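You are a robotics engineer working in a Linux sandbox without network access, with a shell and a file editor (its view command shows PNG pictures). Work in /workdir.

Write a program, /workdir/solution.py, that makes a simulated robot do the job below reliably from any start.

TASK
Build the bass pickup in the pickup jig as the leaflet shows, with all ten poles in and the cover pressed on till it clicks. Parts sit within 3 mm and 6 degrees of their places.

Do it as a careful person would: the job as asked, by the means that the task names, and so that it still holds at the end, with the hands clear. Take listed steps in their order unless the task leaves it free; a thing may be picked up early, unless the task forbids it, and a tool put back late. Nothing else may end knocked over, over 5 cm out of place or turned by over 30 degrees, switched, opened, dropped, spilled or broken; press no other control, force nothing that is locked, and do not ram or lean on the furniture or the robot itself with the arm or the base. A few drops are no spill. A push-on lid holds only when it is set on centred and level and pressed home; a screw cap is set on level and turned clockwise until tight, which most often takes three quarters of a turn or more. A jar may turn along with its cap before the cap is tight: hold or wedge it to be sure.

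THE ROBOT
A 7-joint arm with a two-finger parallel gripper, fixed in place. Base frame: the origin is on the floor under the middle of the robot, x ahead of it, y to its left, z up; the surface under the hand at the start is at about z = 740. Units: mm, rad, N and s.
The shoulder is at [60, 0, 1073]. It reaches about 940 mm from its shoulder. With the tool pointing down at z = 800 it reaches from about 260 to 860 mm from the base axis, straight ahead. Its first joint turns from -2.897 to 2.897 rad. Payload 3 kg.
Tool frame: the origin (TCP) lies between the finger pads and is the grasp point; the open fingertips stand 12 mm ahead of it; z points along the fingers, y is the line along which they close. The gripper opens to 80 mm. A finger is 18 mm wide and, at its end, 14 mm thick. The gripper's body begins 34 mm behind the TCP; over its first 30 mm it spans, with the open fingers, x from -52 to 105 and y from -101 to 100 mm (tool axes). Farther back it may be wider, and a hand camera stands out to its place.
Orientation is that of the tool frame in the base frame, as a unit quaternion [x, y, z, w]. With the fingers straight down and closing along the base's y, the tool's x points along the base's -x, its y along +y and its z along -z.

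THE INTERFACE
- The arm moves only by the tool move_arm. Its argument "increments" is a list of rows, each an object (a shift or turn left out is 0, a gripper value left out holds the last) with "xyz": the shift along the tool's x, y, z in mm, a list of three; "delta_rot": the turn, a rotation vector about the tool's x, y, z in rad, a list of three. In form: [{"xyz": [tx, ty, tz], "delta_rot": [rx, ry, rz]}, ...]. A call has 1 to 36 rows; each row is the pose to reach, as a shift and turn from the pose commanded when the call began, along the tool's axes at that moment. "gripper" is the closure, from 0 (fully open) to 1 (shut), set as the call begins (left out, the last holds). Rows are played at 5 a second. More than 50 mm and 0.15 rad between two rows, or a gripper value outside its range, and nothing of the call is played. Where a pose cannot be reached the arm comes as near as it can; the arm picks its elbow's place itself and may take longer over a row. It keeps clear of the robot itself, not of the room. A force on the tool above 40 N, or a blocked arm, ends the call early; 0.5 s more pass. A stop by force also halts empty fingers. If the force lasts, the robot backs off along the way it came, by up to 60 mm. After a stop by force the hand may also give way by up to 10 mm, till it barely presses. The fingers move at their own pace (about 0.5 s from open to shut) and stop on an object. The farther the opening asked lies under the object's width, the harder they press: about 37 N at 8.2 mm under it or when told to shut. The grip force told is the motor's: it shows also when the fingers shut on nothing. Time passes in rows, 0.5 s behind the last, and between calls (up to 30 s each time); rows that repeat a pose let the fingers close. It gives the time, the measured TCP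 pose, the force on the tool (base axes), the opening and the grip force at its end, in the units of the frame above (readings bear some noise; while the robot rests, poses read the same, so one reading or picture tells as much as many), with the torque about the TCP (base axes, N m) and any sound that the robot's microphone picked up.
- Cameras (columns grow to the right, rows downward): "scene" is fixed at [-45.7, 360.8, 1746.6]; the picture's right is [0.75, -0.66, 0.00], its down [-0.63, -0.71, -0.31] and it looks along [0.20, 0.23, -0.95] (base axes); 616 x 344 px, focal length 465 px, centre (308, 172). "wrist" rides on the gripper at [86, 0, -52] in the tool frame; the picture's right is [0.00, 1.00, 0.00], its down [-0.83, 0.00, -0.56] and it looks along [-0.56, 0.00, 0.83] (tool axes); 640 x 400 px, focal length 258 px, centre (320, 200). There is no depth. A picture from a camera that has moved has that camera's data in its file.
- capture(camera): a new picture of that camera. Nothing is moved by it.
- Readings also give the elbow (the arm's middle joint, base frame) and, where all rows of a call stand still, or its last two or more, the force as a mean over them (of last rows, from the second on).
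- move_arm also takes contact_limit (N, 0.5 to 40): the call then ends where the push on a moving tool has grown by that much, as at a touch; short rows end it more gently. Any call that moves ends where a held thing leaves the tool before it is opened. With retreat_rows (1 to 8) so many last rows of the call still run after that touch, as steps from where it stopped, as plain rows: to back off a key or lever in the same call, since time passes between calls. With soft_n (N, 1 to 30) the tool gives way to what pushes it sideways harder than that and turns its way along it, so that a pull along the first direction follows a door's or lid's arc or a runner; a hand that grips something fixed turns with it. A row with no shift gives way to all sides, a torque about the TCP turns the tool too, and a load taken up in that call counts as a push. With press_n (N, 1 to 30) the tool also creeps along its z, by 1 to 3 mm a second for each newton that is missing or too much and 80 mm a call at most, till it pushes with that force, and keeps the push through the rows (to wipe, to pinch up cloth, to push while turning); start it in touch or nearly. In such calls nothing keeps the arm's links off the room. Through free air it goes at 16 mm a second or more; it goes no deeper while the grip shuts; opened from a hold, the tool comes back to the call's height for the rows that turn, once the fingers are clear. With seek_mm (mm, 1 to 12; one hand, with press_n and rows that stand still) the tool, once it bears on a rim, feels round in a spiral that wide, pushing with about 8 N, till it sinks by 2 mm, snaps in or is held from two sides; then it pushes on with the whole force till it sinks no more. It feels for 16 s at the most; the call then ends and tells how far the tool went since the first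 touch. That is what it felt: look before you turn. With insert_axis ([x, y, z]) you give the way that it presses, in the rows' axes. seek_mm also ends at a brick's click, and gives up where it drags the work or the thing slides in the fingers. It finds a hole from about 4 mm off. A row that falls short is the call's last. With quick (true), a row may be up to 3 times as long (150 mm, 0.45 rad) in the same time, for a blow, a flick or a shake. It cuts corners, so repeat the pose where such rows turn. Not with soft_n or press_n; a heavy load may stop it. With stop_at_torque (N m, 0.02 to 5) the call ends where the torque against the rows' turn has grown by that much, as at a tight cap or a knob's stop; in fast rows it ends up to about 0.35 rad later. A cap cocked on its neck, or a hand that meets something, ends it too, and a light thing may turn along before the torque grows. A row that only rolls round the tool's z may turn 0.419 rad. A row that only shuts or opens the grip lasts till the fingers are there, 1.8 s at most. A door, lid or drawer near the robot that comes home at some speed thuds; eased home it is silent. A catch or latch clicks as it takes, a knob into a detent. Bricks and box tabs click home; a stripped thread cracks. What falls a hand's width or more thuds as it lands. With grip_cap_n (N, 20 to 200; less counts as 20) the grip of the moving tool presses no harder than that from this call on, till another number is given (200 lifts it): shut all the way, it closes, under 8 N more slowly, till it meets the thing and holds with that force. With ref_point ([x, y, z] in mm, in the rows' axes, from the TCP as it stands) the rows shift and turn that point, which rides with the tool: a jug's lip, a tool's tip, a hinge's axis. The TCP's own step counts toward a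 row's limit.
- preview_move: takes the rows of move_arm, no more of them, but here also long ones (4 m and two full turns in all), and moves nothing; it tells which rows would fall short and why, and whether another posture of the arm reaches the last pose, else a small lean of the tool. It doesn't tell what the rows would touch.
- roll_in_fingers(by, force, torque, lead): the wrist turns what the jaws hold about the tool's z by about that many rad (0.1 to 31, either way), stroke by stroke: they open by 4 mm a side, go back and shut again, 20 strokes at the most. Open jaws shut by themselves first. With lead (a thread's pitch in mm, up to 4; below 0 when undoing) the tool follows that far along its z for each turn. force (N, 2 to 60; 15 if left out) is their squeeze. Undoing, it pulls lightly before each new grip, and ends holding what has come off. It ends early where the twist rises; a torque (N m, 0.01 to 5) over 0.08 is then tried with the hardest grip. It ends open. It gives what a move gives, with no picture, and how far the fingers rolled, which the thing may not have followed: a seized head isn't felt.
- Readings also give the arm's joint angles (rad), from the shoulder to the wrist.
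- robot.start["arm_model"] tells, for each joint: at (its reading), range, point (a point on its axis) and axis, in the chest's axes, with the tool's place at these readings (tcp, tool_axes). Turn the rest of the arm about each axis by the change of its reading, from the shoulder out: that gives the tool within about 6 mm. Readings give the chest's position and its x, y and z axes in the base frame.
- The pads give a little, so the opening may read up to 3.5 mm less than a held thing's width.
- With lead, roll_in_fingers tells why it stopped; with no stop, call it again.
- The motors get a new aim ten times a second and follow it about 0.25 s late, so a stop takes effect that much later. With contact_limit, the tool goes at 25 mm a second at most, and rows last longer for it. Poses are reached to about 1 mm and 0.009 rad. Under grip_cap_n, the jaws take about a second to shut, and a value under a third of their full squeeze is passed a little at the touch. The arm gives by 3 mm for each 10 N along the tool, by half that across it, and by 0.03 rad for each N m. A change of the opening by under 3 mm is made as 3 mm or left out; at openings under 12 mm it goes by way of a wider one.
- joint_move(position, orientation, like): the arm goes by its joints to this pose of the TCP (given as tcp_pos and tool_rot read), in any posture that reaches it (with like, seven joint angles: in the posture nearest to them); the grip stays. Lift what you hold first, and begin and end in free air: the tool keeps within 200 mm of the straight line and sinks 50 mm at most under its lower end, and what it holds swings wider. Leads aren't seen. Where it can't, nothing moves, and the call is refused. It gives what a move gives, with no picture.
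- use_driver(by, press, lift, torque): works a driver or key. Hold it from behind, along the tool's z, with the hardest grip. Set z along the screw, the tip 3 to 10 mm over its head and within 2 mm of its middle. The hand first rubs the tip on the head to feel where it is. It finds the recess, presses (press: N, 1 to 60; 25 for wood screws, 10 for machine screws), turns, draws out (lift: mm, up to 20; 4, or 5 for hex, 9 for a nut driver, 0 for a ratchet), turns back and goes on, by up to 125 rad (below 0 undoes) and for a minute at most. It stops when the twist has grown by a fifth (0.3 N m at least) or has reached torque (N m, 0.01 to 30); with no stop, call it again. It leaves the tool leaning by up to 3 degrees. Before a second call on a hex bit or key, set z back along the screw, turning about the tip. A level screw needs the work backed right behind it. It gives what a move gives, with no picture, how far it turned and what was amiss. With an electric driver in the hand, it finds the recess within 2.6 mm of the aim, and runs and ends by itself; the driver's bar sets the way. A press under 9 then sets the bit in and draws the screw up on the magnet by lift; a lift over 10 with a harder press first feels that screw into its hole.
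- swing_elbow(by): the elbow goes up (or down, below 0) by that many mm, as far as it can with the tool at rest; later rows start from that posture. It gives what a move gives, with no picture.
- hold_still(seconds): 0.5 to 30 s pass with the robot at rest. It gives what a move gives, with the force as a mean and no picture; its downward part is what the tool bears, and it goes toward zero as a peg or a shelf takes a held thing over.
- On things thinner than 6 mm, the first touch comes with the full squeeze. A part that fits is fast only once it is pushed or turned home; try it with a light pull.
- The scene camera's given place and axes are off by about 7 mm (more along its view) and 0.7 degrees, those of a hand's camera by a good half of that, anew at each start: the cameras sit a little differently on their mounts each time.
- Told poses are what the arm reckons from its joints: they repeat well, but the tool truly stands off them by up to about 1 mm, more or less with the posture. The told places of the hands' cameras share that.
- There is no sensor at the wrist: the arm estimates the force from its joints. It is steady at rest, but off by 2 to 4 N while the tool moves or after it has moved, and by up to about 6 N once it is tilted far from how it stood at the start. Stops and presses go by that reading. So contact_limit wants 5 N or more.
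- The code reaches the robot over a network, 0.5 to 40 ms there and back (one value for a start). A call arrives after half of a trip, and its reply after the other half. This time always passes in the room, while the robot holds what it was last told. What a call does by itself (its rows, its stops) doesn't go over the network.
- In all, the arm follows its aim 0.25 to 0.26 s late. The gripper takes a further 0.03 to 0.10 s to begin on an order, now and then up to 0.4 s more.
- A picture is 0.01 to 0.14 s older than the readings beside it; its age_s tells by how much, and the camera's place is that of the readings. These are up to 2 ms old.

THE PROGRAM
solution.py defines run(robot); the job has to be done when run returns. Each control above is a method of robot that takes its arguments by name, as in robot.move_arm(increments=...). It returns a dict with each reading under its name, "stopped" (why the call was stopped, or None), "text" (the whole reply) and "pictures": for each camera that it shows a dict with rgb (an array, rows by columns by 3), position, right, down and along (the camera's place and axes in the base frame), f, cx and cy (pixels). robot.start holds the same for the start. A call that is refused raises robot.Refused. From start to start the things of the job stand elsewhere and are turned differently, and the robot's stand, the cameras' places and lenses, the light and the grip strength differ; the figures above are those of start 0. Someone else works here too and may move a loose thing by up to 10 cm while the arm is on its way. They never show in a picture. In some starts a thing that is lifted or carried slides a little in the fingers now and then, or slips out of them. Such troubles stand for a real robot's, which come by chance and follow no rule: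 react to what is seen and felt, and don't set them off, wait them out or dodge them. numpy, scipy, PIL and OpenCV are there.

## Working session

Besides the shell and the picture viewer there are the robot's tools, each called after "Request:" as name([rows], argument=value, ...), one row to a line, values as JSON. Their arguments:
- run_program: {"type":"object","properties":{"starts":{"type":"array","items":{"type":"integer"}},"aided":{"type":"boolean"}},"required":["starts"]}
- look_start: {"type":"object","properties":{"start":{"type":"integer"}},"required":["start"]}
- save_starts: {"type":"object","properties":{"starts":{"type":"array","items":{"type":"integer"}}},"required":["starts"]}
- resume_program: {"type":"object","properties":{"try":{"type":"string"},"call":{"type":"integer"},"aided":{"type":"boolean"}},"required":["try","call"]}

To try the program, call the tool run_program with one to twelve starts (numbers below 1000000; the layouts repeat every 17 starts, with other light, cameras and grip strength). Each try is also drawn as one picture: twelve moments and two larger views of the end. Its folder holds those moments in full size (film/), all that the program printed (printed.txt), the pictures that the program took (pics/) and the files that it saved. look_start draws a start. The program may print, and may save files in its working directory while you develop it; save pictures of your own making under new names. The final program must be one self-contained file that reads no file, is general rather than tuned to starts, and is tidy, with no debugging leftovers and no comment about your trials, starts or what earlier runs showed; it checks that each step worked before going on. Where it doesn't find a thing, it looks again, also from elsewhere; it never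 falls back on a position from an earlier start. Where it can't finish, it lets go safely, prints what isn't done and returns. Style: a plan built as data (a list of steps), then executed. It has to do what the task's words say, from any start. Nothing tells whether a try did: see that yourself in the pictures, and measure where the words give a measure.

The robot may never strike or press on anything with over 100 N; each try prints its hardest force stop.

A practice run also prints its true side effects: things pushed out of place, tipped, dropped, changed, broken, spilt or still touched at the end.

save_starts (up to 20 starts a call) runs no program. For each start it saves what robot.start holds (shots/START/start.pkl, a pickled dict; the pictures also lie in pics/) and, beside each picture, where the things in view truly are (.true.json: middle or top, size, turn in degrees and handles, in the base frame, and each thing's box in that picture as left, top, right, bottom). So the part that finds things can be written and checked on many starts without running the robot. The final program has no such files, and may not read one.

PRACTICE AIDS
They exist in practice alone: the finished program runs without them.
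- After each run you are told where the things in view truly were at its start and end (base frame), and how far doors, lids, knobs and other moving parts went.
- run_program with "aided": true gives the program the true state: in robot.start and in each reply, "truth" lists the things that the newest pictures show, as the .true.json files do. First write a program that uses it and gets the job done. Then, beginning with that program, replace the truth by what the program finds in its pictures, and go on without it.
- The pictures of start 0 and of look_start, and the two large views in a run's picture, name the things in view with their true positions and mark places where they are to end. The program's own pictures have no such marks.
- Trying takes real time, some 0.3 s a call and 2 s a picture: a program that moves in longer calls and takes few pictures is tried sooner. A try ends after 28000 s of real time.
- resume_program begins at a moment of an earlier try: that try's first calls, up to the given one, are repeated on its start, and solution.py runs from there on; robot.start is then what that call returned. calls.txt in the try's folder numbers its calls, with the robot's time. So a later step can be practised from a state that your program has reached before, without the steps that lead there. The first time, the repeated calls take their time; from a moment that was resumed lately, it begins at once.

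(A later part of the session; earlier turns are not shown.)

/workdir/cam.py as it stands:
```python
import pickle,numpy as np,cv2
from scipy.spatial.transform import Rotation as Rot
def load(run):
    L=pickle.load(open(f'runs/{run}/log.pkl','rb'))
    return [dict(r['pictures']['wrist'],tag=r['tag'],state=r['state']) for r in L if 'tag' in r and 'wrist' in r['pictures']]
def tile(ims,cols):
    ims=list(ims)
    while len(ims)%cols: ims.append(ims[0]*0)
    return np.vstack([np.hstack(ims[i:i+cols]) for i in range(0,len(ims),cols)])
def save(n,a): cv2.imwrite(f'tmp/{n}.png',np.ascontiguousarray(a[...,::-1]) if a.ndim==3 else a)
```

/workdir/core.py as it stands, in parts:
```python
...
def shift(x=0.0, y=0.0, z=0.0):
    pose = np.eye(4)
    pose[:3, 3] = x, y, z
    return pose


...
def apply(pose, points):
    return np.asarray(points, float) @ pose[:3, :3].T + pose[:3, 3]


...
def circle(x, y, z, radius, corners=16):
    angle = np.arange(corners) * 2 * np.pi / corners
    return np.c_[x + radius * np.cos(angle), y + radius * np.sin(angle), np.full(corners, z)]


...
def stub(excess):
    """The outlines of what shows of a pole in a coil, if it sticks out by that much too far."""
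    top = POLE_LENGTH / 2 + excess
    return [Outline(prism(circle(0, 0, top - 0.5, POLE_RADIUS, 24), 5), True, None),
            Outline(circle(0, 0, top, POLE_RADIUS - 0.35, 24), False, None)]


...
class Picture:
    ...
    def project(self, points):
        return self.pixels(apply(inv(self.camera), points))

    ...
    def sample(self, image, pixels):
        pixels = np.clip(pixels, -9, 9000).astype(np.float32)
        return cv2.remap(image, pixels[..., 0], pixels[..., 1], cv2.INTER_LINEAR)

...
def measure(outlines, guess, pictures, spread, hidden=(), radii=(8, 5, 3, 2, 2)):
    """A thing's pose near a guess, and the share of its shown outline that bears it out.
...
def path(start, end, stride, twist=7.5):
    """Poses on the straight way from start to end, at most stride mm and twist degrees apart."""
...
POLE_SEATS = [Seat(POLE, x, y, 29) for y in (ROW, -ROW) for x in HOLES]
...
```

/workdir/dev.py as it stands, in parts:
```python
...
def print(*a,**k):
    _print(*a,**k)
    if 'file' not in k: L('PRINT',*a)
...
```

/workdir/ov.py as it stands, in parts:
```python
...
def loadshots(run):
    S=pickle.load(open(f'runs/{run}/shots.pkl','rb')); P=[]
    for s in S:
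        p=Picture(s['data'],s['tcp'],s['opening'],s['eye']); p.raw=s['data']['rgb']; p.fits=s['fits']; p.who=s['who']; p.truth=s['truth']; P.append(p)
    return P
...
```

```bash
cd /workdir && cat src/1_geometry.py src/2_shapes.py src/3_vision.py; cat ov.py; cat dev.py
```

```text
"""Builds the bass pickup in its jig: baseplate, two coils, ten poles, cover.

The wrist camera is calibrated on the jig. Parts are found by matching
their colours from above and measured by fitting their outlines to the pictures' edges.
Lengths are in mm, angles in degrees, poses are 4 x 4 matrices in the base frame.
"""
import heapq
import re
from collections import namedtuple
from contextlib import suppress
from dataclasses import dataclass
from functools import cache
from itertools import chain, islice, product, zip_longest

import cv2
import numpy as np
from scipy.spatial.transform import Rotation


class Trouble(Exception):
    """Something did not go as it should; the step is looked at afresh."""


# ---------------------------------------------------------------------------- geometry

inv = np.linalg.inv


def shift(x=0.0, y=0.0, z=0.0):
    pose = np.eye(4)
    pose[:3, 3] = x, y, z
    return pose


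def turn(axis, degrees):
    pose = np.eye(4)
    i, j = {"x": (1, 2), "y": (2, 0), "z": (0, 1)}[axis]
    cos, sin = np.cos(np.radians(degrees)), np.sin(np.radians(degrees))
    pose[i, i], pose[i, j], pose[j, i], pose[j, j] = cos, -sin, sin, cos
    return pose


def nudge(change):
    """The pose of three shifts and a rotation vector in degrees."""
    pose = shift(*change[:3])
    pose[:3, :3] = cv2.Rodrigues(np.radians(np.asarray(change[3:6], float)))[0]
    return pose


def apply(pose, points):
    return np.asarray(points, float) @ pose[:3, :3].T + pose[:3, 3]


def hand_pose(position, yaw, pitch=0.0, roll=0.0):
    """Fingers down, the camera looking towards yaw; a positive pitch lowers the camera."""
    return shift(*position) @ turn("z", yaw) @ turn("y", 180 - pitch) @ turn("x", roll)


def heading(vector):
    return np.degrees(np.arctan2(vector[1], vector[0]))


def wrap(degrees):
    return (degrees + 180) % 360 - 180


def tilt(pose):
    return np.degrees(np.arccos(np.clip(pose[2, 2], -1, 1)))


def levelled(pose):
    return shift(*pose[:3, 3]) @ turn("z", heading(pose[:, 0]))


def raised(pose, by):
    return shift(z=by) @ pose


def gap(a, b):
    """The level distance between two poses."""
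    return np.linalg.norm(a[:2, 3] - b[:2, 3])


def circle(x, y, z, radius, corners=16):
    angle = np.arange(corners) * 2 * np.pi / corners
    return np.c_[x + radius * np.cos(angle), y + radius * np.sin(angle), np.full(corners, z)]


def rectangle(half_x, half_y, z, rounding=0.0):
    angle = np.radians([0, 30, 60, 90] if rounding else [0])
    arc = np.c_[half_x - rounding + rounding * np.cos(angle), half_y - rounding + rounding * np.sin(angle)]
    ring = np.vstack([arc, arc[::-1] * [-1, 1], -arc, arc[::-1] * [1, -1]])
    return np.c_[ring, np.full(len(ring), z)]


def prism(ring, z):
    return np.vstack([ring, np.c_[ring[:, :2], np.full(len(ring), z)]])


def box(xs, ys, zs):
    return np.array(list(product(xs, ys, zs)), float)


# ---------------------------------------------------------------------------- the things

# An outline is a closed line on a thing or, if solid, the silhouette of a convex body. Its
# contrast weighs red, green and blue such that the inside is higher; None takes any edge.
Outline = namedtuple("Outline", "points solid contrast")


@dataclass(eq=False)
class Shape:
    """The origin is the middle of the underside (a pole's: its centre), x runs along the length.

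    The paint is what the thing looks like from above: its top first, then what is drawn over or
    around it, in colours relative to the bench.
    """
    name: str
    half: tuple
    height: float
    body: np.ndarray
    outlines: list
    paint: list


LIGHT, DARK = (0.58, 0.58, 0.58), (-0.58, -0.58, -0.58)
GREEN, GREY, COPPER = (-1.3, 0.9, -0.1), (-1.0, -0.1, 1.35), (1.1, -0.8, -0.6)
POLE_RADIUS, POLE_LENGTH = 4.75, 20.0
HOLES = [17.5 * i for i in range(-2, 3)]
ROW = 11.25
CORNERS = list(product((-1, 1), repeat=2))


def displacement(shape, a, b):
    """How far a shape's points move at the most from one pose to another."""
    return np.linalg.norm(apply(a, shape.body) - apply(b, shape.body), axis=1).max()


def make_jig():
    top = rectangle(85, 50, 16)
    screws = [circle(74 * i, 39 * j, 16.5, 3.7, 12) for i, j in CORNERS]
    stop = np.array([(60.6, 33.6, 21), (29.8, 33.6, 21), (29.8, 27.6, 21), (29.8, 25.6, 19), (52.6, 25.6, 19),
                     (52.6, 7.8, 19), (54.6, 7.8, 21), (60.6, 7.8, 21)])
    stops = [stop * [i, j, 1] for i, j in CORNERS]
    bevel = np.array([0, 0, 0.5])
    outlines = [Outline(top - bevel, False, None)] + [Outline(line - bevel, False, LIGHT) for line in stops]
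    paint = [(top, (0.62, 0.5, 0.42))] + [(line, (1, 1.03, 1)) for line in stops]
    paint += [(line, (0.75, 0.85, 1.05)) for line in screws]
    return Shape("jig", (85, 50), 16, prism(top, 0), outlines, paint)


def make_block():
    top = rectangle(85, 45, 18, 3)
    holes = [circle(32 * i, 24 * j, 18, 5.2) for i in range(-2, 3) for j in (-1, 1)]
    outlines = [Outline(top, False, None)] + [Outline(line, False, DARK) for line in holes]
    paint = [(top, (0.8, 0.65, 0.47))] + [(line, (0.3, 0.22, 0.18)) for line in holes]
    return Shape("pole block", (85, 45), 18, prism(top, 0), outlines, paint)


def make_plate():
    top = rectangle(51.8, 24.8, 3, 3)
    body = prism(top, 0)
    return Shape("baseplate", (52, 25), 3, body, [Outline(body, True, GREEN)], [(top, (0.27, 0.58, 0.46))])


def make_coil():
    top = rectangle(49, 10.85, 15, 8)
    holes = [circle(x, 0, 14.6, 4.9) for x in HOLES] + [circle(x, 0, 14.6, 1.85, 8) for x in (-45, 45)]
    outlines = [Outline(line, False, DARK) for line in holes] + [Outline(prism(top, 14), True, LIGHT)]
    shadow = np.vstack([top, top[:1], rectangle(52, 14, 15, 10), rectangle(52, 14, 15, 10)[:1]])
    paint = [(top, (1.08, 1.16, 1.16)), (shadow, (0.8, 0.68, 0.6))] + [(line, (0.3, 0.2, 0.17)) for line in holes]
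    return Shape("coil", (49, 11), 15, prism(top, 0), outlines, paint)


def make_fallen_coil():
    """A coil that lies on its side, the winding facing up."""
    on_side = shift(0, 7.5, 11) @ turn("x", 90)
    body = apply(on_side, make_coil().body)
    rim = rectangle(48, 10.3, 1.3, 8)[:8]
    winding = apply(on_side, np.vstack([rim, rim[::-1] + [0, 0, 12.4]]))
    paint = [(winding, (0.95, 0.65, 0.48))]
    return Shape("coil", (49, 7.5), 22, body, [Outline(winding, False, COPPER), Outline(body, True, None)], paint)


def make_cover():
    top = rectangle(51.8, 24.8, 17, 3)
    body = prism(top, 0)
    return Shape("cover", (52, 25), 17, body, [Outline(body, True, DARK)], [(top, (0.24, 0.27, 0.34))])


def make_pole():
    end = circle(0, 0, POLE_LENGTH / 2 - 0.6, POLE_RADIUS, 24)
    body = prism(end, 0.3 - POLE_LENGTH / 2)
    outlines = [Outline(end, False, GREY), Outline(body, True, None)]
    return Shape("pole", (POLE_RADIUS, POLE_RADIUS), POLE_LENGTH, body, outlines, [])


def stub(excess):
    """The outlines of what shows of a pole in a coil, if it sticks out by that much too far."""
    top = POLE_LENGTH / 2 + excess
    return [Outline(prism(circle(0, 0, top - 0.5, POLE_RADIUS, 24), 5), True, None),
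            Outline(circle(0, 0, top, POLE_RADIUS - 0.35, 24), False, None)]


def make_bar(name, half_x, half_y, height):
    return Shape(name, (half_x, half_y), height, prism(rectangle(half_x, half_y, height), 0), [], [])


JIG, BLOCK, PLATE, COVER, POLE = make_jig(), make_block(), make_plate(), make_cover(), make_pole()
COIL, FALLEN_COIL = make_coil(), make_fallen_coil()
STOP = make_bar("jig stop", 15.5, 13, 21)
RAIL, TIE = make_bar("baseplate rest's rail", 5, 34, 14), make_bar("baseplate rest's tie", 31, 8, 4)

# The hand in the tool frame: convex pieces that hide the view, and points that must stay clear.
TIP, PAD = 12.3, 8.8
FINGER = [box((-9, 9), (0, 14), (-6, 11.5)),
          np.vstack([box((-9, 9), (6, 14), (-4,)), box((-12, 12), (13, 26), (-22, -40))])]
FINGER_POINTS = np.vstack([box(np.linspace(-PAD, PAD, 4), (0, 7, 14), (TIP, 4, -4)),
                           box((-10.5, 0, 10.5), (10, 20), (-13,)), box((-12, 0, 12), (13, 26), (-22, -32))])
HAND_POINTS = np.array([(x, y, z) for x, z, half_y in (
    (-35, -34, 101), (-18, -34, 101), (0, -34, 101), (18, -34, 101), (35, -34, 101), (-52, -45, 101), (52, -45, 101),
    (-53, -64, 101), (-55, -82, 101), (-55, -100, 101), (-60, -125, 70), (-60, -160, 70), (-70, -220, 70),
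    (70, -48, 55), (88, -53, 55), (105, -57.5, 55), (113, -75, 55), (113, -95, 55), (70, -220, 70))
    for y in np.linspace(-half_y, half_y, 13)])
NOMINAL_EYE = shift(86.4, 0, -52.6) @ turn("y", -34.215) @ turn("z", 90)


def on_both_fingers(points, opening):
    return [(points + [0, opening / 2, 0]) * [1, side, 1] for side in (-1, 1)]


# ---------------------------------------------------------------------------- seeing

def camera_pose(data):
    pose = shift(*data["position"])
    pose[:3, :3] = Rotation.from_matrix(np.array([data["right"], data["down"], data["along"]]).T).as_matrix()
    return pose


def tones(rgb):
    """Lightness, redness and yellowness on a log scale: other light only adds a constant."""
    mix = np.array([[1 / 3, 3, 0], [1 / 3, -3, 3], [1 / 3, 0, -3]], np.float32)
    return np.log(np.asarray(rgb, np.float32) + 10) @ mix


def disc(radius):
    return cv2.getStructuringElement(cv2.MORPH_ELLIPSE, (2 * round(radius) + 1,) * 2)


class Picture:
    """A picture and where it was taken from; a wrist picture also knows the tool's pose."""

    def __init__(self, data, tcp=None, opening=None, eye=NOMINAL_EYE):
        self.rgb = cv2.GaussianBlur(data["rgb"].astype(np.float32), (0, 0), 0.6)
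        self.focal, self.centre = data["f"], np.array([data["cx"], data["cy"]]) - 0.5
        self.tool, self.eye, self.opening, self.fingers = camera_pose(data), np.eye(4), opening, []
        if tcp is not None:
            self.tool, self.eye = self.tool @ inv(NOMINAL_EYE), eye
            self.tool[:3, 3] = tcp
            self.fingers = [apply(self.tool, part) for piece in FINGER for part in on_both_fingers(piece, opening)]

    @property
    def camera(self):
        return self.tool @ self.eye

    def pixels(self, in_camera):
        return in_camera[..., :2] / np.maximum(in_camera[..., 2:], 1) * self.focal + self.centre

    def project(self, points):
        return self.pixels(apply(inv(self.camera), points))

    def open_view(self, bodies=()):
        """A mask of the pixels that are neither at the border nor hidden by fingers or these bodies."""
        mask = np.zeros(self.rgb.shape[:2], np.uint8)
        mask[1:-1, 1:-1] = 1
        for body in bodies:
            corners = np.clip(self.project(body), -4000, 4000).round().astype(np.int32)
            cv2.fillConvexPoly(mask, cv2.convexHull(corners), 0)
        return cv2.erode(mask, np.ones((5, 5), np.uint8))

    def sample(self, image, pixels):
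        pixels = np.clip(pixels, -9, 9000).astype(np.float32)
        return cv2.remap(image, pixels[..., 0], pixels[..., 1], cv2.INTER_LINEAR)

    def detail(self, points, bodies=()):
        """Pixels per square mm of a level surface at these points; 0 where they don't show."""
        shown = self.sample(self.open_view(self.fingers + list(bodies)), self.project(points))
        ray = self.camera[:3, 3] - points
        return (shown * ray[..., 2] * self.focal ** 2 / np.linalg.norm(ray, axis=2) ** 3).astype(np.float32)


class Grid:
    """A level rectangle of cells about a pose, on which pictures are laid out as seen from above."""

    def __init__(self, pose, half_x, half_y, cell):
        self.pose, self.cell = pose, cell
        self.xs, self.ys = np.arange(-half_x, half_x + 0.1, cell), np.arange(-half_y, half_y + 0.1, cell)

    def points(self, z):
        x, y = np.meshgrid(self.xs, self.ys)
        return apply(self.pose, np.dstack([x, y, np.full(x.shape, z)]))

    def at(self, column, row):
        return self.pose @ shift(self.xs[0] + column * self.cell, self.ys[0] + row * self.cell)

    def lay(self, picture, z, bodies=()):
        """The picture's tones at height z over the grid, and how well it shows each cell."""
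        points = self.points(z)
        return tones(picture.sample(picture.rgb, picture.project(points))), picture.detail(points, bodies)

    def cells(self, points):
        return (apply(inv(self.pose), points)[..., :2] - [self.xs[0], self.ys[0]]) / self.cell

    def footprint(self, bodies, margin):
        mask = np.zeros((len(self.ys), len(self.xs)), np.uint8)
        for body in bodies:
            cv2.fillConvexPoly(mask, cv2.convexHull(self.cells(body).round().astype(np.int32)), 1)
        return cv2.dilate(mask, disc(margin / self.cell))

    def mosaic(self, pictures, z, bodies=()):
        layers = [self.lay(picture, z, bodies) for picture in pictures]
        total = sum(weight ** 2 for _, weight in layers)
        image = sum(layer * weight[..., None] ** 2 for layer, weight in layers) / (total[..., None] + 1e-12)
        if (total > 0).any():
            image[total == 0] = np.median(image[total > 0], axis=0)
        return image


def match(shape, pictures, grid, count=1, z=0.0):
    """The likeliest places on the grid for a shape lying at height z, as (score, pose)."""
    image = grid.mosaic(pictures, z + shape.height)
    half = np.ceil((np.array(shape.half) + 8) / grid.cell).astype(int)
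    fine = np.ones((*(8 * half[::-1] + 4), 3), np.float32)
    for line, colour in shape.paint:
        cv2.fillPoly(fine, [((line[:, :2] / grid.cell + half + 0.5) * 4 - 0.5).round().astype(np.int32)], colour)
    template = cv2.resize(tones(fine * 170), tuple(2 * half + 1), interpolation=cv2.INTER_AREA)
    rows, columns = image.shape[:2]
    side = int(np.hypot(rows, columns))
    best, best_yaw = np.full((rows, columns), -1, np.float32), np.zeros((rows, columns))
    grain = np.random.default_rng(0).normal(0, 0.08, (side, side, 3)).astype(np.float32)
    for yaw in range(0, 180, 4):
        warp = cv2.getRotationMatrix2D((columns / 2, rows / 2), yaw, 1)
        warp[:, 2] += (side - columns) / 2, (side - rows) / 2
        turned = cv2.warpAffine(image, warp, (side, side), borderMode=cv2.BORDER_REPLICATE) + grain
        score = cv2.matchTemplate(turned, template, cv2.TM_CCOEFF_NORMED)
        warp[:, 2] -= half
        score = cv2.warpAffine(score, warp, (columns, rows), flags=cv2.INTER_LINEAR | cv2.WARP_INVERSE_MAP)
        best_yaw[score > best] = yaw
        best = np.maximum(best, score)
    found = []
    for _ in range(count):
        row, column = np.unravel_index(best.argmax(), best.shape)
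        found.append((float(best[row, column]), grid.at(column, row) @ shift(z=z) @ turn("z", best_yaw[row, column])))
        cv2.circle(best, (int(column), int(row)), int(1.8 * shape.half[1] / grid.cell), -1, -1)
    return found


Edges = namedtuple("Edges", "points pixels normals found shown")


def trace(picture, outlines, to_camera, view, radius):
    """Looks across each outline, up to radius pixels to both sides, for the edge that it makes."""
    points, normals, contrasts = [], [], []
    for outline in outlines:
        line = outline.points
        pixels = picture.pixels(apply(to_camera, line))
        if outline.solid:
            hull = cv2.convexHull(pixels.astype(np.float32), returnPoints=False)[:, 0]
            line, pixels = line[hull], pixels[hull]
        step = np.roll(pixels, -1, axis=0) - pixels
        length = np.linalg.norm(step, axis=1) + 1e-9
        ends = np.cumsum(length)
        count = int(np.clip(ends[-1] / 2.5, 8, 200))
        along = (np.arange(count) + 0.5) * ends[-1] / count
        side = np.searchsorted(ends, along)
        rest = ((ends[side] - along) / length[side])[:, None]
        outward = np.sign(cv2.contourArea(pixels.astype(np.float32), True)) * np.array([1, -1])
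        points.append(rest * line[side] + (1 - rest) * line[(side + 1) % len(line)])
        normals.append((step / length[:, None])[side, ::-1] * outward)
        contrasts.append(np.tile(outline.contrast or (0, 0, 0), (count, 1)))
    points, normals, contrasts = np.vstack(points), np.vstack(normals), np.vstack(contrasts)
    pixels = picture.pixels(apply(to_camera, points))
    offsets = np.arange(-radius - 1.5, radius + 1.51, 0.5)
    across = pixels[:, None] + offsets[:, None] * normals[:, None]
    tangents = (normals[:, ::-1] * [1, -1])[:, None]
    colours = sum(picture.sample(picture.rgb, across + k * tangents) for k in (-1, 0, 1)) / 3
    steps, offsets = colours[:, :-4] - colours[:, 4:], offsets[2:-2]
    any_edge = np.linalg.norm(steps + 2 * (steps - steps.mean(axis=2, keepdims=True)), axis=2)
    strength = np.where(contrasts.any(axis=1)[:, None], np.einsum("nkc,nc->nk", steps, contrasts), any_edge)
    before, here, after = strength[:, :-2], strength[:, 1:-1], strength[:, 2:]
    peaks = np.where((here >= before) & (here > after), here, 0) * np.exp(-0.7 * (offsets[1:-1] / radius) ** 2)
    pick = np.arange(len(points)), peaks.argmax(axis=1)
    before, here, after = before[pick], here[pick], after[pick]
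    offset = offsets[pick[1] + 1] + 0.25 * (before - after) / np.minimum(before - 2 * here + after, -1e-6)
    shown = picture.sample(view, pixels[None])[0] > 0
    found = shown & (peaks[pick] > 0) & (here > 5 + 0.05 * colours.mean(axis=(1, 2)))
    return Edges(points, pixels + np.where(found, offset, 0)[:, None] * normals, normals, found, shown)


def fit(sights, spread, radii, start=0.0):
    """Finds the changes, each within about its spread, that lay outlines on the pictures' edges.

    A sight is (picture, outlines, view mask, function from the changes to the outlines' pose in the
    camera). Gives the changes and, for each sight, the share and count of shown points that fit.
    """
    spread = np.array(spread, float)
    free = np.flatnonzero(spread)
    change = np.zeros(len(spread)) + start

    def misses(x):
        return [((picture.pixels(apply(place(x), e.points)) - e.pixels) * e.normals).sum(axis=1)[e.found]
                for (picture, _, _, place), e in zip(sights, edges)]

    for radius in radii:
        edges = [trace(picture, outlines, place(change), view, radius) for picture, outlines, view, place in sights]
        miss = np.concatenate(misses(change))
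        slope = np.array([np.concatenate(misses(change + 1e-3 * np.eye(len(spread))[i])) - miss for i in free]).T * 1e3
        step = np.zeros(len(free))
        for scale in (radius, radius / 2, radius / 3, radius / 4, radius / 4):
            weight = 1 / (1 + ((miss + slope @ step) / scale) ** 2) ** 2 / (radius / 2) ** 2
            normal = slope.T @ (slope * weight[:, None]) + np.diag(spread[free] ** -2)
            step = -np.linalg.solve(normal, slope.T @ (weight * miss) + change[free] / spread[free] ** 2)
        change[free] += step
    counts = [(np.sum(np.abs(miss) < 0.6 * radii[-1]), e.shown.sum()) for miss, e in zip(misses(change), edges)]
    return change, [(good / max(shown, 1), shown) for good, shown in counts]


def by_share(measured):
    return measured[1]


def measure(outlines, guess, pictures, spread, hidden=(), radii=(8, 5, 3, 2, 2)):
    """A thing's pose near a guess, and the share of its shown outline that bears it out.

    Of several pictures the three with the best view count, and each may be a little out of place.
    """
    def sight(index, picture):
        start = inv(picture.camera) @ guess
        view = picture.open_view(picture.fingers + list(hidden))
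        return picture, outlines, view, lambda x: start @ shift(*x[6 + 3 * index:9 + 3 * index]) @ nudge(x)

    pictures = sorted(pictures, key=lambda picture: -picture.detail(apply(guess, outlines[-1].points)[None]).sum())[:3]
    slack = [0.7 * (len(pictures) > 1)] * 3 * len(pictures)
    change, quality = fit([sight(*item) for item in enumerate(pictures)], [*spread, *slack], radii)
    shown = sum(count for _, count in quality)
    return guess @ nudge(change), sum(share * count for share, count in quality) / max(shown, 16)


"""ov.py RUN n[:zoom] ... : overlays of the last fits on pictures"""
import sys,pickle
from core import *
from cam import tile,save
def loadshots(run):
    S=pickle.load(open(f'runs/{run}/shots.pkl','rb')); P=[]
    for s in S:
        p=Picture(s['data'],s['tcp'],s['opening'],s['eye']); p.raw=s['data']['rgb']; p.fits=s['fits']; p.who=s['who']; p.truth=s['truth']; P.append(p)
    return P
def overlay(p,z=1,size=(640,400),lines=True):
    im=cv2.resize(p.raw,None,fx=z,fy=z,interpolation=cv2.INTER_CUBIC); best={}
    for f in p.fits:
        if f[0] not in best or f[3]>best[f[0]][3]+.02: best[f[0]]=f
    c=np.array([320,200])*z
    for k,(who,outs,pose,share) in enumerate(best.values()):
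        allp=[]
        for pts,solid in outs:
            px=(p.project(apply(pose,pts))+.5)*z-.5; allp.append(px)
            q=(np.clip(px,-9000,9000)*16).round().astype(np.int32)
            if lines: cv2.polylines(im,[cv2.convexHull(q) if solid else q],True,[(255,0,0),(0,0,255),(0,200,0)][k%3],1,cv2.LINE_AA,4)
        if k==0: c=np.vstack(allp).mean(0)
    x0=int(np.clip(c[0]-size[0]/2,0,im.shape[1]-size[0])); y0=int(np.clip(c[1]-size[1]/2,0,im.shape[0]-size[1]))
    return im[y0:y0+size[1],x0:x0+size[0]][::-1,::-1]
if __name__=='__main__':
    ims=[]
    for a in sys.argv[1:]:
        if '_' in a: P=loadshots(a); continue
        n,z=(a.rstrip('n').split(':')+['1'])[:2]; ims.append(overlay(P[int(n)],float(z),lines=not a.endswith('n')))
    save('a',tile(ims,min(3,len(ims)) if len(ims)!=4 else 2))


# ======== development wrapper (not part of the final program)
import pickle, time, traceback, sys
np.set_printoptions(precision=2, suppress=True, linewidth=170)
LOG=open('log.txt','w'); SHOTS=[]; STATE={'clock':0}
def L(*a): print(f"[{STATE['clock']:6.1f}]",*a,file=LOG,flush=True)
def desc(T):
    lean,yaw=lean_and_yaw(T)
    return f"{T[:3,3].round(1)} yaw{yaw:.0f} p{-np.degrees(np.arcsin(T[2,0])):.1f} r{np.degrees(np.arcsin(T[2,1])):.1f}"
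def wrapm(cls,name,after):
    f=getattr(cls,name)
    def g(self,*a,**k):
        r=f(self,*a,**k)
        try: after(self,r,*a,**k)
        except Exception as e: L('logger',name,repr(e))
        return r
    setattr(cls,name,g)
_measure=measure
def measure(outlines,guess,pictures,spread,*a,**k):
    pose,share=_measure(outlines,guess,pictures,spread,*a,**k)
    who=sys._getframe(1).f_code.co_name
    if who in('<listcomp>','<lambda>','<dictcomp>'): who=sys._getframe(2).f_code.co_name
    if who=='<genexpr>': who=sys._getframe(2).f_code.co_name
    if (len(pictures)==1 and who not in('pole_excess','look_again','count_poles')) or who in('confirm_part','look_at_holes'):
        d=inv(pictures[0].tool)[:3,:3]@(pose[:3,3]-guess[:3,3]); r=Rotation.from_matrix((inv(guess)@pose)[:3,:3]).as_rotvec(True)
        L(f"   {who} pic{getattr(pictures[0],'n',-1)} share {share:.2f} d(tool) {d} rot {r.round(1)} at {pose[:3,3].round(1)}")
    for p in pictures:
        if hasattr(p,'n'): SHOTS[p.n]['fits'].append((who,[(o.points,o.solid) for o in outlines],pose,share))
    return pose,share
def _look(self):
    r=self.robot.capture(camera="wrist"); data=r["pictures"]["wrist"]
    p=Picture(data,self.reading["tcp_pos"],self.opening,self.eye); p.n=len(SHOTS)
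    SHOTS.append(dict(data=data,tcp=self.reading["tcp_pos"],opening=self.opening,eye=self.eye,truth=r.get('truth'),fits=[],who=sys._getframe(1).f_code.co_name))
    return p
Arm.look=_look
_play=Arm.play
def play(self,poses,**o):
    try: return _play(self,poses,**o)
    finally:
        r=self.reading; STATE['clock']=r['clock']; STATE['calls']=STATE.get('calls',0)+1
        STATE.setdefault('J',[]).append((r['clock'],*r['joint angles'],*r['tcp_pos']))
        extra=[l for l in r['text'].split('\n') if any(k in l for k in('heard','first touch','out of reach'))]
        who=sys._getframe(1).f_code.co_name
        if r['stopped'] or extra or who in('press_cover','grip','feel_in','press_pole','arrive'):
            L(f"   {who}: {desc(self.tool)} w{self.opening:.1f} F{np.array(r['ft_force'])} {(r['stopped'] or '')[:60]} {extra}")
Arm.play=play
wrapm(Arm,'lower',lambda s,r,t,*a,**k:L(f"   lower -> short {r:.1f} miss(tool) {(inv(t)@s.tool)[:3,3]} at {desc(s.tool)} Fz {s.reading['ft_force'][2]}"))
wrapm(Job,'choose',lambda s,r,o,c,what:L(f"  choose {what}: cost {r.cost:.1f} {desc(r.pose)} open {r.opening:.0f} makeshift {r.makeshift} swing {r.swing} strain {strain(r.pose):.1f}"))
wrapm(Job,'survey',lambda s,r,*a:L('  survey',[(t.shape.name[:5]+'L'*bool(lying(t.pose)),*t.pose[:3,3].round().astype(int).tolist()) for t in s.bench.loose]))
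wrapm(Bench,'__init__',lambda s,r,j:L('  jig',j[:3,3],s.back))
def _la(s,r,t,p,*a):
    f=max([f for f in SHOTS[p.n]['fits'] if f[0]=='look_again'],key=lambda f:f[3])
    L(f"   look_again pic{p.n} share {f[3]:.2f} d(tool) {p.tool[:3,:3].T@(r-t.pose)[:3,3]} at {r[:3,3].round(1)} tilt {tilt(r):.0f}")
wrapm(Job,'look_again',_la)
wrapm(Bench,'has_colour',lambda s,r,sh,*a:r or L('   wrong colour',sh.name,a[0][:3,3]))
wrapm(Job,'line_up',lambda s,r,seat:L(f"  lined up {desc(r[0])} drop {r[1]} grip {s.grip[:3,3]}"))
wrapm(Job,'count_poles',lambda s,r,p:L('  poles',''.join('x' if q in s.bench.built else '.' for q in POLE_SEATS)))
wrapm(Job,'pole_excess',lambda s,r,q,p:(r or (r is None and sys._getframe(2).f_code.co_name=='insert_pole')) and L('  PROUD',r,q.x,q.y,'pic',p.n))
def _fs(s,r,p):
    tr=SHOTS[p.n]['truth']; now=apply(p.tool@s.grip,[0,0,0 if s.held.shape is POLE else s.held.shape.height/2]); t=''
    if tr:
        ms=[np.array(x['centre'],float) for x in tr if 'centre' in x]; m=min(ms,key=lambda q:np.linalg.norm(q-now)); t=f'truth-est (tool) {p.tool[:3,:3].T@(m-now)}'
    L('   follow_slide grip',s.grip[:3,3],t)
wrapm(Job,'follow_slide',_fs)
wrapm(Arm,'untwist',lambda s,r,p:L('  UNTWIST',np.array(s.reading['joint angles']),s.reading['text'][:100].replace('\n',' ')))
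_carry=carry_out
def carry_out(job,step):
    L('STEP',step.what,np.array(job.arm.reading['joint angles']).round(1)); STATE['job']=job; return _carry(job,step)
_print=print
def print(*a,**k):
    _print(*a,**k)
    if 'file' not in k: L('PRINT',*a)
_run=run
def run(robot):
    t=time.process_time()
    try: _run(robot)
    except Exception: L(traceback.format_exc()); raise
    finally:
        L('cpu',time.process_time()-t,'pictures',len(SHOTS),'calls',STATE.get('calls'))
        np.save('joints.npy',np.array(STATE.get('J',[])))
        pickle.dump(SHOTS,open('shots.pkl','wb'))
```

```bash
cd /workdir && cat > t23.py <<'EOF'
import sys,pickle
from core import *
from ov import loadshots
P=loadshots(sys.argv[1])
for n in map(int,sys.argv[2:]):
    p=P[n]
    fits=[f for f in p.fits if f[0] in('pole_excess','count_poles')]
    print('pic',n,p.who,len(fits))
    for i in range(0,len(fits),6):
        fs=fits[i:i+6]; pose=fs[0][2]
        rings=apply(pose,[circle(0,0,4.8,r) for r in (2.2,8)])
        hole,around=np.median(p.sample(p.rgb,p.project(rings)).mean(axis=2),axis=1)
        print(i//6,[round(f[3],2) for f in fs],round(float(hole),1),round(float(around),1),round(float(hole/around),2))
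EOF
python3 t23.py 047_start155 71 73 75 77; python3 ov.py 047_start155 71:3n 73:3n 70:3n 72:3n; ls tmp | head; grep -n "poles\|PRINT" runs/047_start155/log.txt | tail -20
```

```text
pic 71 view 60
0 [np.float64(0.67), np.float64(0.55), np.float64(0.36), np.float64(0.35), np.float64(0.43), np.float64(0.29)] 65.1 79.4 0.82
1 [np.float64(0.93), np.float64(0.61), np.float64(0.56), np.float64(0.38), np.float64(0.47), np.float64(0.34)] 75.3 72.6 1.04
2 [np.float64(0.81), np.float64(0.61), np.float64(0.34), np.float64(0.34), np.float64(0.41), np.float64(0.31)] 63.5 74.5 0.85
3 [np.float64(0.84), np.float64(0.6), np.float64(0.3), np.float64(0.38), np.float64(0.48), np.float64(0.31)] 65.8 84.3 0.78
4 [np.float64(0.88), np.float64(0.66), np.float64(0.38), np.float64(0.39), np.float64(0.46), np.float64(0.35)] 61.4 98.1 0.63
5 [np.float64(0.86), np.float64(0.42), np.float64(0.49), np.float64(0.41), np.float64(0.35), np.float64(0.46)] 90.9 114.7 0.79
6 [np.float64(0.86), np.float64(0.4), np.float64(0.53), np.float64(0.43), np.float64(0.46), np.float64(0.41)] 89.1 100.8 0.88
7 [np.float64(0.8), np.float64(0.48), np.float64(0.52), np.float64(0.33), np.float64(0.41), np.float64(0.32)] 88.8 95.8 0.93
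8 [np.float64(0.9), np.float64(0.4), np.float64(0.54), np.float64(0.37), np.float64(0.34), np.float64(0.35)] 100.8 101.7 0.99
9 [np.float64(0.84), np.float64(0.42), np.float64(0.52), np.float64(0.38), np.float64(0.45), np.float64(0.53)] 107.6 116.5 0.92
pic 73 view 60
0 [np.float64(0.79), np.float64(0.53), np.float64(0.4), np.float64(0.3), np.float64(0.4), np.float64(0.29)] 59.1 71.9 0.82
1 [np.float64(0.88), np.float64(0.59), np.float64(0.46), np.float64(0.45), np.float64(0.41), np.float64(0.32)] 70.8 63.7 1.11
2 [np.float64(0.69), np.float64(0.67), np.float64(0.42), np.float64(0.4), np.float64(0.44), np.float64(0.34)] 56.8 66.0 0.86
3 [np.float64(0.79), np.float64(0.57), np.float64(0.38), np.float64(0.38), np.float64(0.4), np.float64(0.23)] 52.3 73.7 0.71
4 [np.float64(0.86), np.float64(0.64), np.float64(0.34), np.float64(0.5), np.float64(0.39), np.float64(0.32)] 54.7 87.5 0.63
5 [np.float64(0.78), np.float64(0.4), np.float64(0.49), np.float64(0.34), np.float64(0.4), np.float64(0.46)] 79.2 100.0 0.79
6 [np.float64(0.8), np.float64(0.43), np.float64(0.56), np.float64(0.4), np.float64(0.34), np.float64(0.37)] 80.5 87.9 0.92
7 [np.float64(0.86), np.float64(0.46), np.float64(0.53), np.float64(0.32), np.float64(0.41), np.float64(0.32)] 74.7 84.9 0.88
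8 [np.float64(0.76), np.float64(0.42), np.float64(0.47), np.float64(0.32), np.float64(0.39), np.float64(0.39)] 88.2 89.9 0.98
9 [np.float64(0.82), np.float64(0.42), np.float64(0.52), np.float64(0.41), np.float64(0.44), np.float64(0.56)] 93.5 105.6 0.89
pic 75 survey 0
pic 77 survey 0
a.png
b.png
cal0.pkl
exp_track.py
h3.npy
m0.png
m1.png
m2.png
t1.py
t2.py
200:[ 384.1] STEP check the poles [-0.7  0.5  0.3  2.2 -0.3  0.6 -1.7]
202:[ 391.8]   poles .xxxxxxxxx
203:[ 391.8] PRINT check the poles: no loose pole is to be seen
205:[ 398.3]   poles xx.xxxxxxx
221:[ 512.6]   poles xxxxxxxxxx
250:[ 567.9] PRINT The pickup is built and its cover has clicked.
```

View /workdir/tmp/a.png

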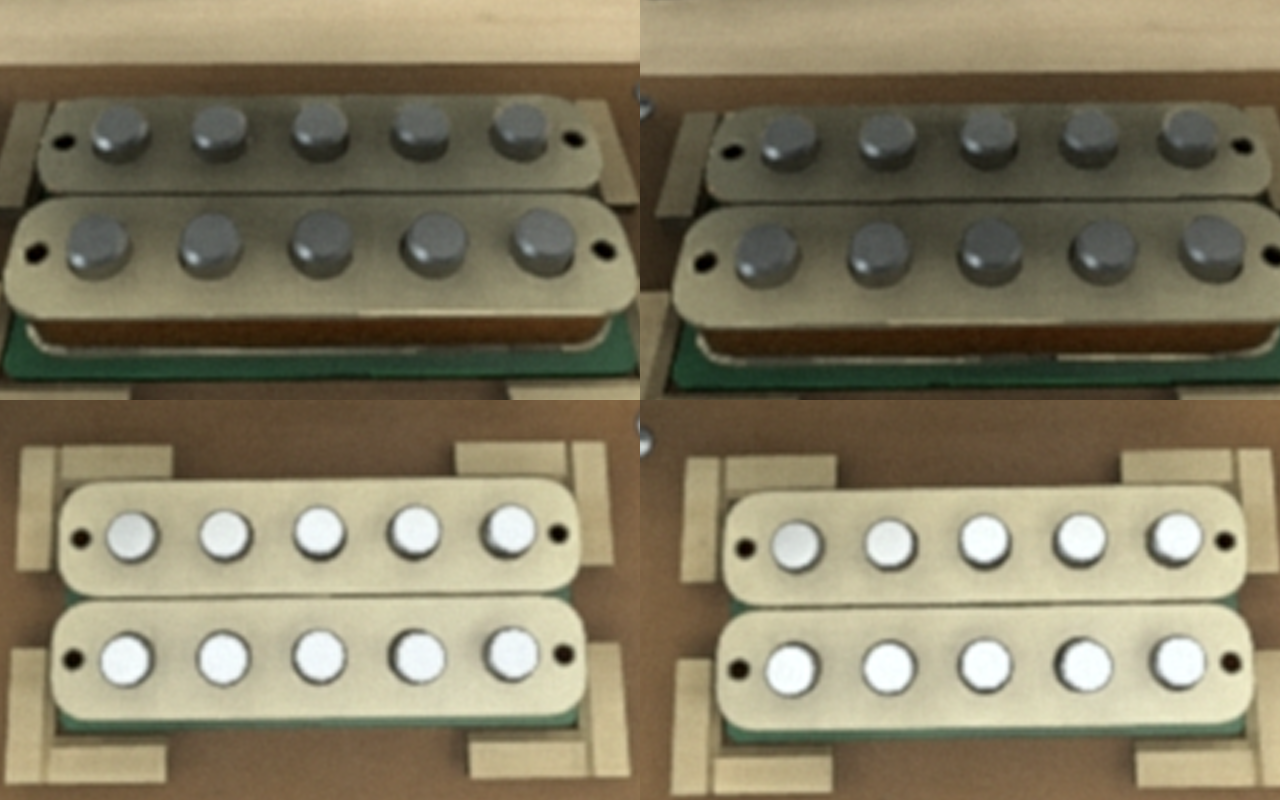

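```bash
cd /workdir && ls runs | awk -F_ '{print $1}' | uniq -c | tail -20; cat > t24.py <<'EOF'
import sys,pickle,glob,os
from core import *
from ov import loadshots
rows=[]
for d in sorted(glob.glob('runs/0[34]*')):
    if not os.path.exists(d+'/shots.pkl'): continue
    try: P=loadshots(d[5:])
    except Exception as e: print(d,e); continue
    for n,p in enumerate(P):
        fits=[f for f in p.fits if f[0] in('pole_excess',)]
        if len(fits)%6: continue
        for i in range(0,len(fits),6):
            fs=fits[i:i+6]; pose=fs[0][2]
            rings=apply(pose,[circle(0,0,4.8,r) for r in (2.2,8)])
            hole,around=np.median(p.sample(p.rgb,p.project(rings)).mean(axis=2),axis=1)
            sh=[f[3] for f in fs]
            rows.append((d[5:],n,len(fits)//6,i//6,max(sh),int(np.argmax(sh)),hole/around,sh[0]))
pickle.dump(rows,open('tmp/px.pkl','wb'))
print(len(rows))
for multi in (0,1):
    R=[r for r in rows if (r[2]>1)==multi]
    full=[r for r in R if r[6]>=.3]; emp=[r for r in R if r[6]<.3]
    print('multi',multi,len(full),np.percentile([r[4] for r in full],[0,.1,1,5,50]).round(2),np.percentile([r[6] for r in full],[0,.1,1,5,50]).round(2),len(emp),emp and np.percentile([r[4] for r in emp],[0,50,95,100]).round(2),emp and np.percentile([r[6] for r in emp],[0,50,95,100]).round(2))
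    for r in full:
        if r[4]<.75 or r[5] or r[6]<.45: print('  ',r[:4],np.round(r[4:],2))
EOF
python3 t24.py
```

```text
      1 026
     12 027
      1 028
      1 029
      1 030
      1 031
      1 032
      2 033
      1 034
      6 036
      6 038
      5 039
      6 040
     12 041
      4 042
     12 043
     12 044
     12 045
      1 046
     12 047
910
multi 0 390 [0.46 0.49 0.69 0.76 0.89] [0.49 0.5  0.53 0.58 0.73] 0 [] []
   ('042_start101', 41, 1, 0) [0.74 0.   0.92 0.74]
   ('043_start113', 58, 1, 0) [0.69 0.   0.7  0.69]
   ('043_start117', 53, 1, 0) [0.62 1.   0.68 0.58]
   ('043_start120', 33, 1, 0) [0.73 0.   0.91 0.73]
   ('044_start124', 76, 1, 0) [0.69 1.   0.62 0.66]
   ('044_start126', 33, 1, 0) [0.54 3.   1.21 0.47]
   ('044_start132', 69, 1, 0) [0.74 3.   0.56 0.71]
   ('044_start133', 89, 1, 0) [0.71 0.   0.66 0.71]
   ('047_start146', 65, 1, 0) [0.73 0.   0.68 0.73]
   ('047_start150', 33, 1, 0) [0.46 0.   0.96 0.46]
   ('047_start158', 65, 1, 0) [0.7  0.   0.74 0.7 ]
multi 1 470 [0.67 0.68 0.74 0.79 0.9 ] [0.58 0.59 0.62 0.67 0.83] 50 [0.41 0.53 0.59 0.62] [0.03 0.06 0.08 0.09]
   ('044_start133', 108, 10, 3) [0.73 0.   0.6  0.73]
   ('047_start149', 71, 10, 2) [0.74 0.   0.87 0.74]
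   ('047_start154', 111, 10, 2) [0.74 0.   0.82 0.74]
   ('047_start155', 71, 10, 0) [0.67 0.   0.82 0.67]
   ('047_start155', 73, 10, 2) [0.69 0.   0.86 0.69]
   ('047_start155', 105, 10, 2) [0.71 0.   0.84 0.71]
```

```bash
cd /workdir && cat > t25.py <<'EOF'
import sys,pickle,glob,os
from core import *
from ov import loadshots
rows=[]
for d in sorted(glob.glob('runs/0[34]*')):
    if not os.path.exists(d+'/shots.pkl'): continue
    P=loadshots(d[5:])
    for n,p in enumerate(P):
        fits=[f for f in p.fits if f[0] in('pole_excess',)]
        if len(fits)!=60: continue
        stack=[f for f in p.fits if f[0]=='look_at_holes'][-1][2]
        for i,seat in enumerate(POLE_SEATS):
            pose=stack@shift(seat.x,seat.y,seat.z)
            rings=apply(pose,[circle(0,0,4.8,r) for r in (2.2,8)])
            hole,around=np.median(p.sample(p.rgb,p.project(rings)).mean(axis=2),axis=1)
            sh=[measure(stub(e),pose,P[n-1:n+1],(1,1,0,0,0,0),radii=(4,3,2,2))[1] for e in range(0,16,3)]
            rows.append((d[5:],n,i,max(sh),int(np.argmax(sh)),hole/around,sh[0]-max(sh[1:]),fits[6*i][3]-max(f[3] for f in fits[6*i+1:6*i+6])))
full=[r for r in rows if r[5]>=.3]; emp=[r for r in rows if r[5]<.3]
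q=[0,.1,1,5,50]
print(len(full),np.percentile([r[3] for r in full],q).round(2),'margin',np.percentile([r[6] for r in full],q).round(2),'old',np.percentile([r[7] for r in full],q).round(2))
print(len(emp),np.percentile([r[3] for r in emp],[0,50,95,100]).round(2))
for r in full:
    if r[3]<.78 or r[4]: print('  ',r[:3],np.round(r[3:],2))
EOF
python3 t25.py
```

```text
470 [0.63 0.64 0.71 0.76 0.84] margin [-0.03 -0.02  0.02  0.07  0.18] old [0.02 0.04 0.09 0.18 0.34]
50 [0.56 0.67 0.74 0.75]
   ('042_start101', 71, 1) [0.63 0.   1.   0.07 0.33]
   ('042_start101', 71, 2) [0.64 0.   0.97 0.01 0.29]
   ('042_start549', 73, 7) [0.78 0.   0.78 0.14 0.31]
   ('042_start549', 73, 8) [0.74 0.   0.8  0.14 0.33]
   ('042_start561', 71, 2) [0.77 0.   0.95 0.16 0.29]
   ('042_start561', 71, 7) [0.77 0.   0.93 0.13 0.41]
   ('042_start561', 71, 9) [0.77 0.   0.92 0.27 0.33]
   ('043_start111', 73, 7) [0.76 0.   0.86 0.08 0.35]
   ('043_start113', 76, 7) [0.77 0.   0.69 0.15 0.39]
   ('043_start113', 76, 8) [0.76 0.   0.78 0.17 0.39]
   ('043_start117', 73, 7) [0.74 0.   0.81 0.16 0.36]
   ('043_start119', 74, 8) [0.77 0.   0.96 0.09 0.25]
   ('043_start119', 74, 9) [0.77 0.   0.88 0.3  0.26]
   ('043_start120', 71, 7) [0.67 0.   0.91 0.01 0.24]
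   ('043_start121', 71, 2) [0.78 0.   0.72 0.11 0.27]
   ('043_start121', 71, 6) [0.73 0.   0.88 0.04 0.39]
   ('044_start118', 113, 7) [0.77 0.   0.94 0.13 0.34]
   ('044_start124', 97, 6) [0.74 0.   0.89 0.13 0.35]
   ('044_start126', 74, 7) [0.76 0.   1.03 0.11 0.29]
   ('044_start127', 84, 6) [0.68 0.   0.91 0.13 0.51]
   ('044_start127', 84, 7) [0.76 0.   0.89 0.15 0.51]
   ('044_start128', 72, 9) [0.78 0.   0.85 0.08 0.16]
   ('044_start130', 85, 7) [0.73 0.   0.75 0.1  0.31]
   ('044_start131', 84, 8) [0.78 0.   0.97 0.16 0.31]
   ('044_start133', 108, 2) [0.74 0.   0.58 0.03 0.29]
   ('047_start149', 71, 1) [0.77 0.   0.74 0.03 0.11]
   ('047_start149', 71, 2) [0.76 0.   0.78 0.12 0.19]
   ('047_start149', 71, 6) [0.77 0.   0.9  0.15 0.36]
   ('047_start149', 71, 7) [0.77 0.   0.95 0.21 0.33]
   ('047_start151', 71, 2) [0.71 0.   0.94 0.13 0.32]
   ('047_start151', 71, 7) [0.77 0.   0.83 0.07 0.41]
   ('047_start152', 71, 0) [ 0.83  1.    0.56 -0.    0.07]
   ('047_start154', 111, 2) [0.74 0.   0.96 0.11 0.18]
   ('047_start154', 111, 3) [0.76 0.   1.01 0.15 0.25]
   ('047_start154', 111, 6) [0.77 0.   1.04 0.16 0.28]
   ('047_start154', 111, 7) [0.75 0.   0.93 0.06 0.27]
   ('047_start155', 71, 0) [0.7  0.   1.08 0.15 0.12]
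   ('047_start155', 71, 5) [0.74 0.   0.83 0.27 0.37]
   ('047_start155', 73, 0) [0.73 0.   1.08 0.21 0.26]
   ('047_start155', 73, 2) [ 0.75  1.    1.03 -0.03  0.02]
   ('047_start155', 73, 3) [0.78 0.   0.82 0.11 0.22]
   ('047_start155', 73, 5) [0.74 0.   0.85 0.26 0.29]
   ('047_start155', 73, 6) [0.76 0.   0.96 0.12 0.24]
   ('047_start155', 105, 2) [0.74 0.   0.92 0.01 0.06]
   ('047_start158', 67, 2) [0.78 0.   0.89 0.11 0.24]
   ('047_start158', 67, 3) [0.77 0.   0.91 0.21 0.29]
   ('047_start158', 86, 8) [0.73 0.   0.88 0.22 0.26]
   ('047_start158', 86, 9) [0.75 0.   0.97 0.25 0.34]
```

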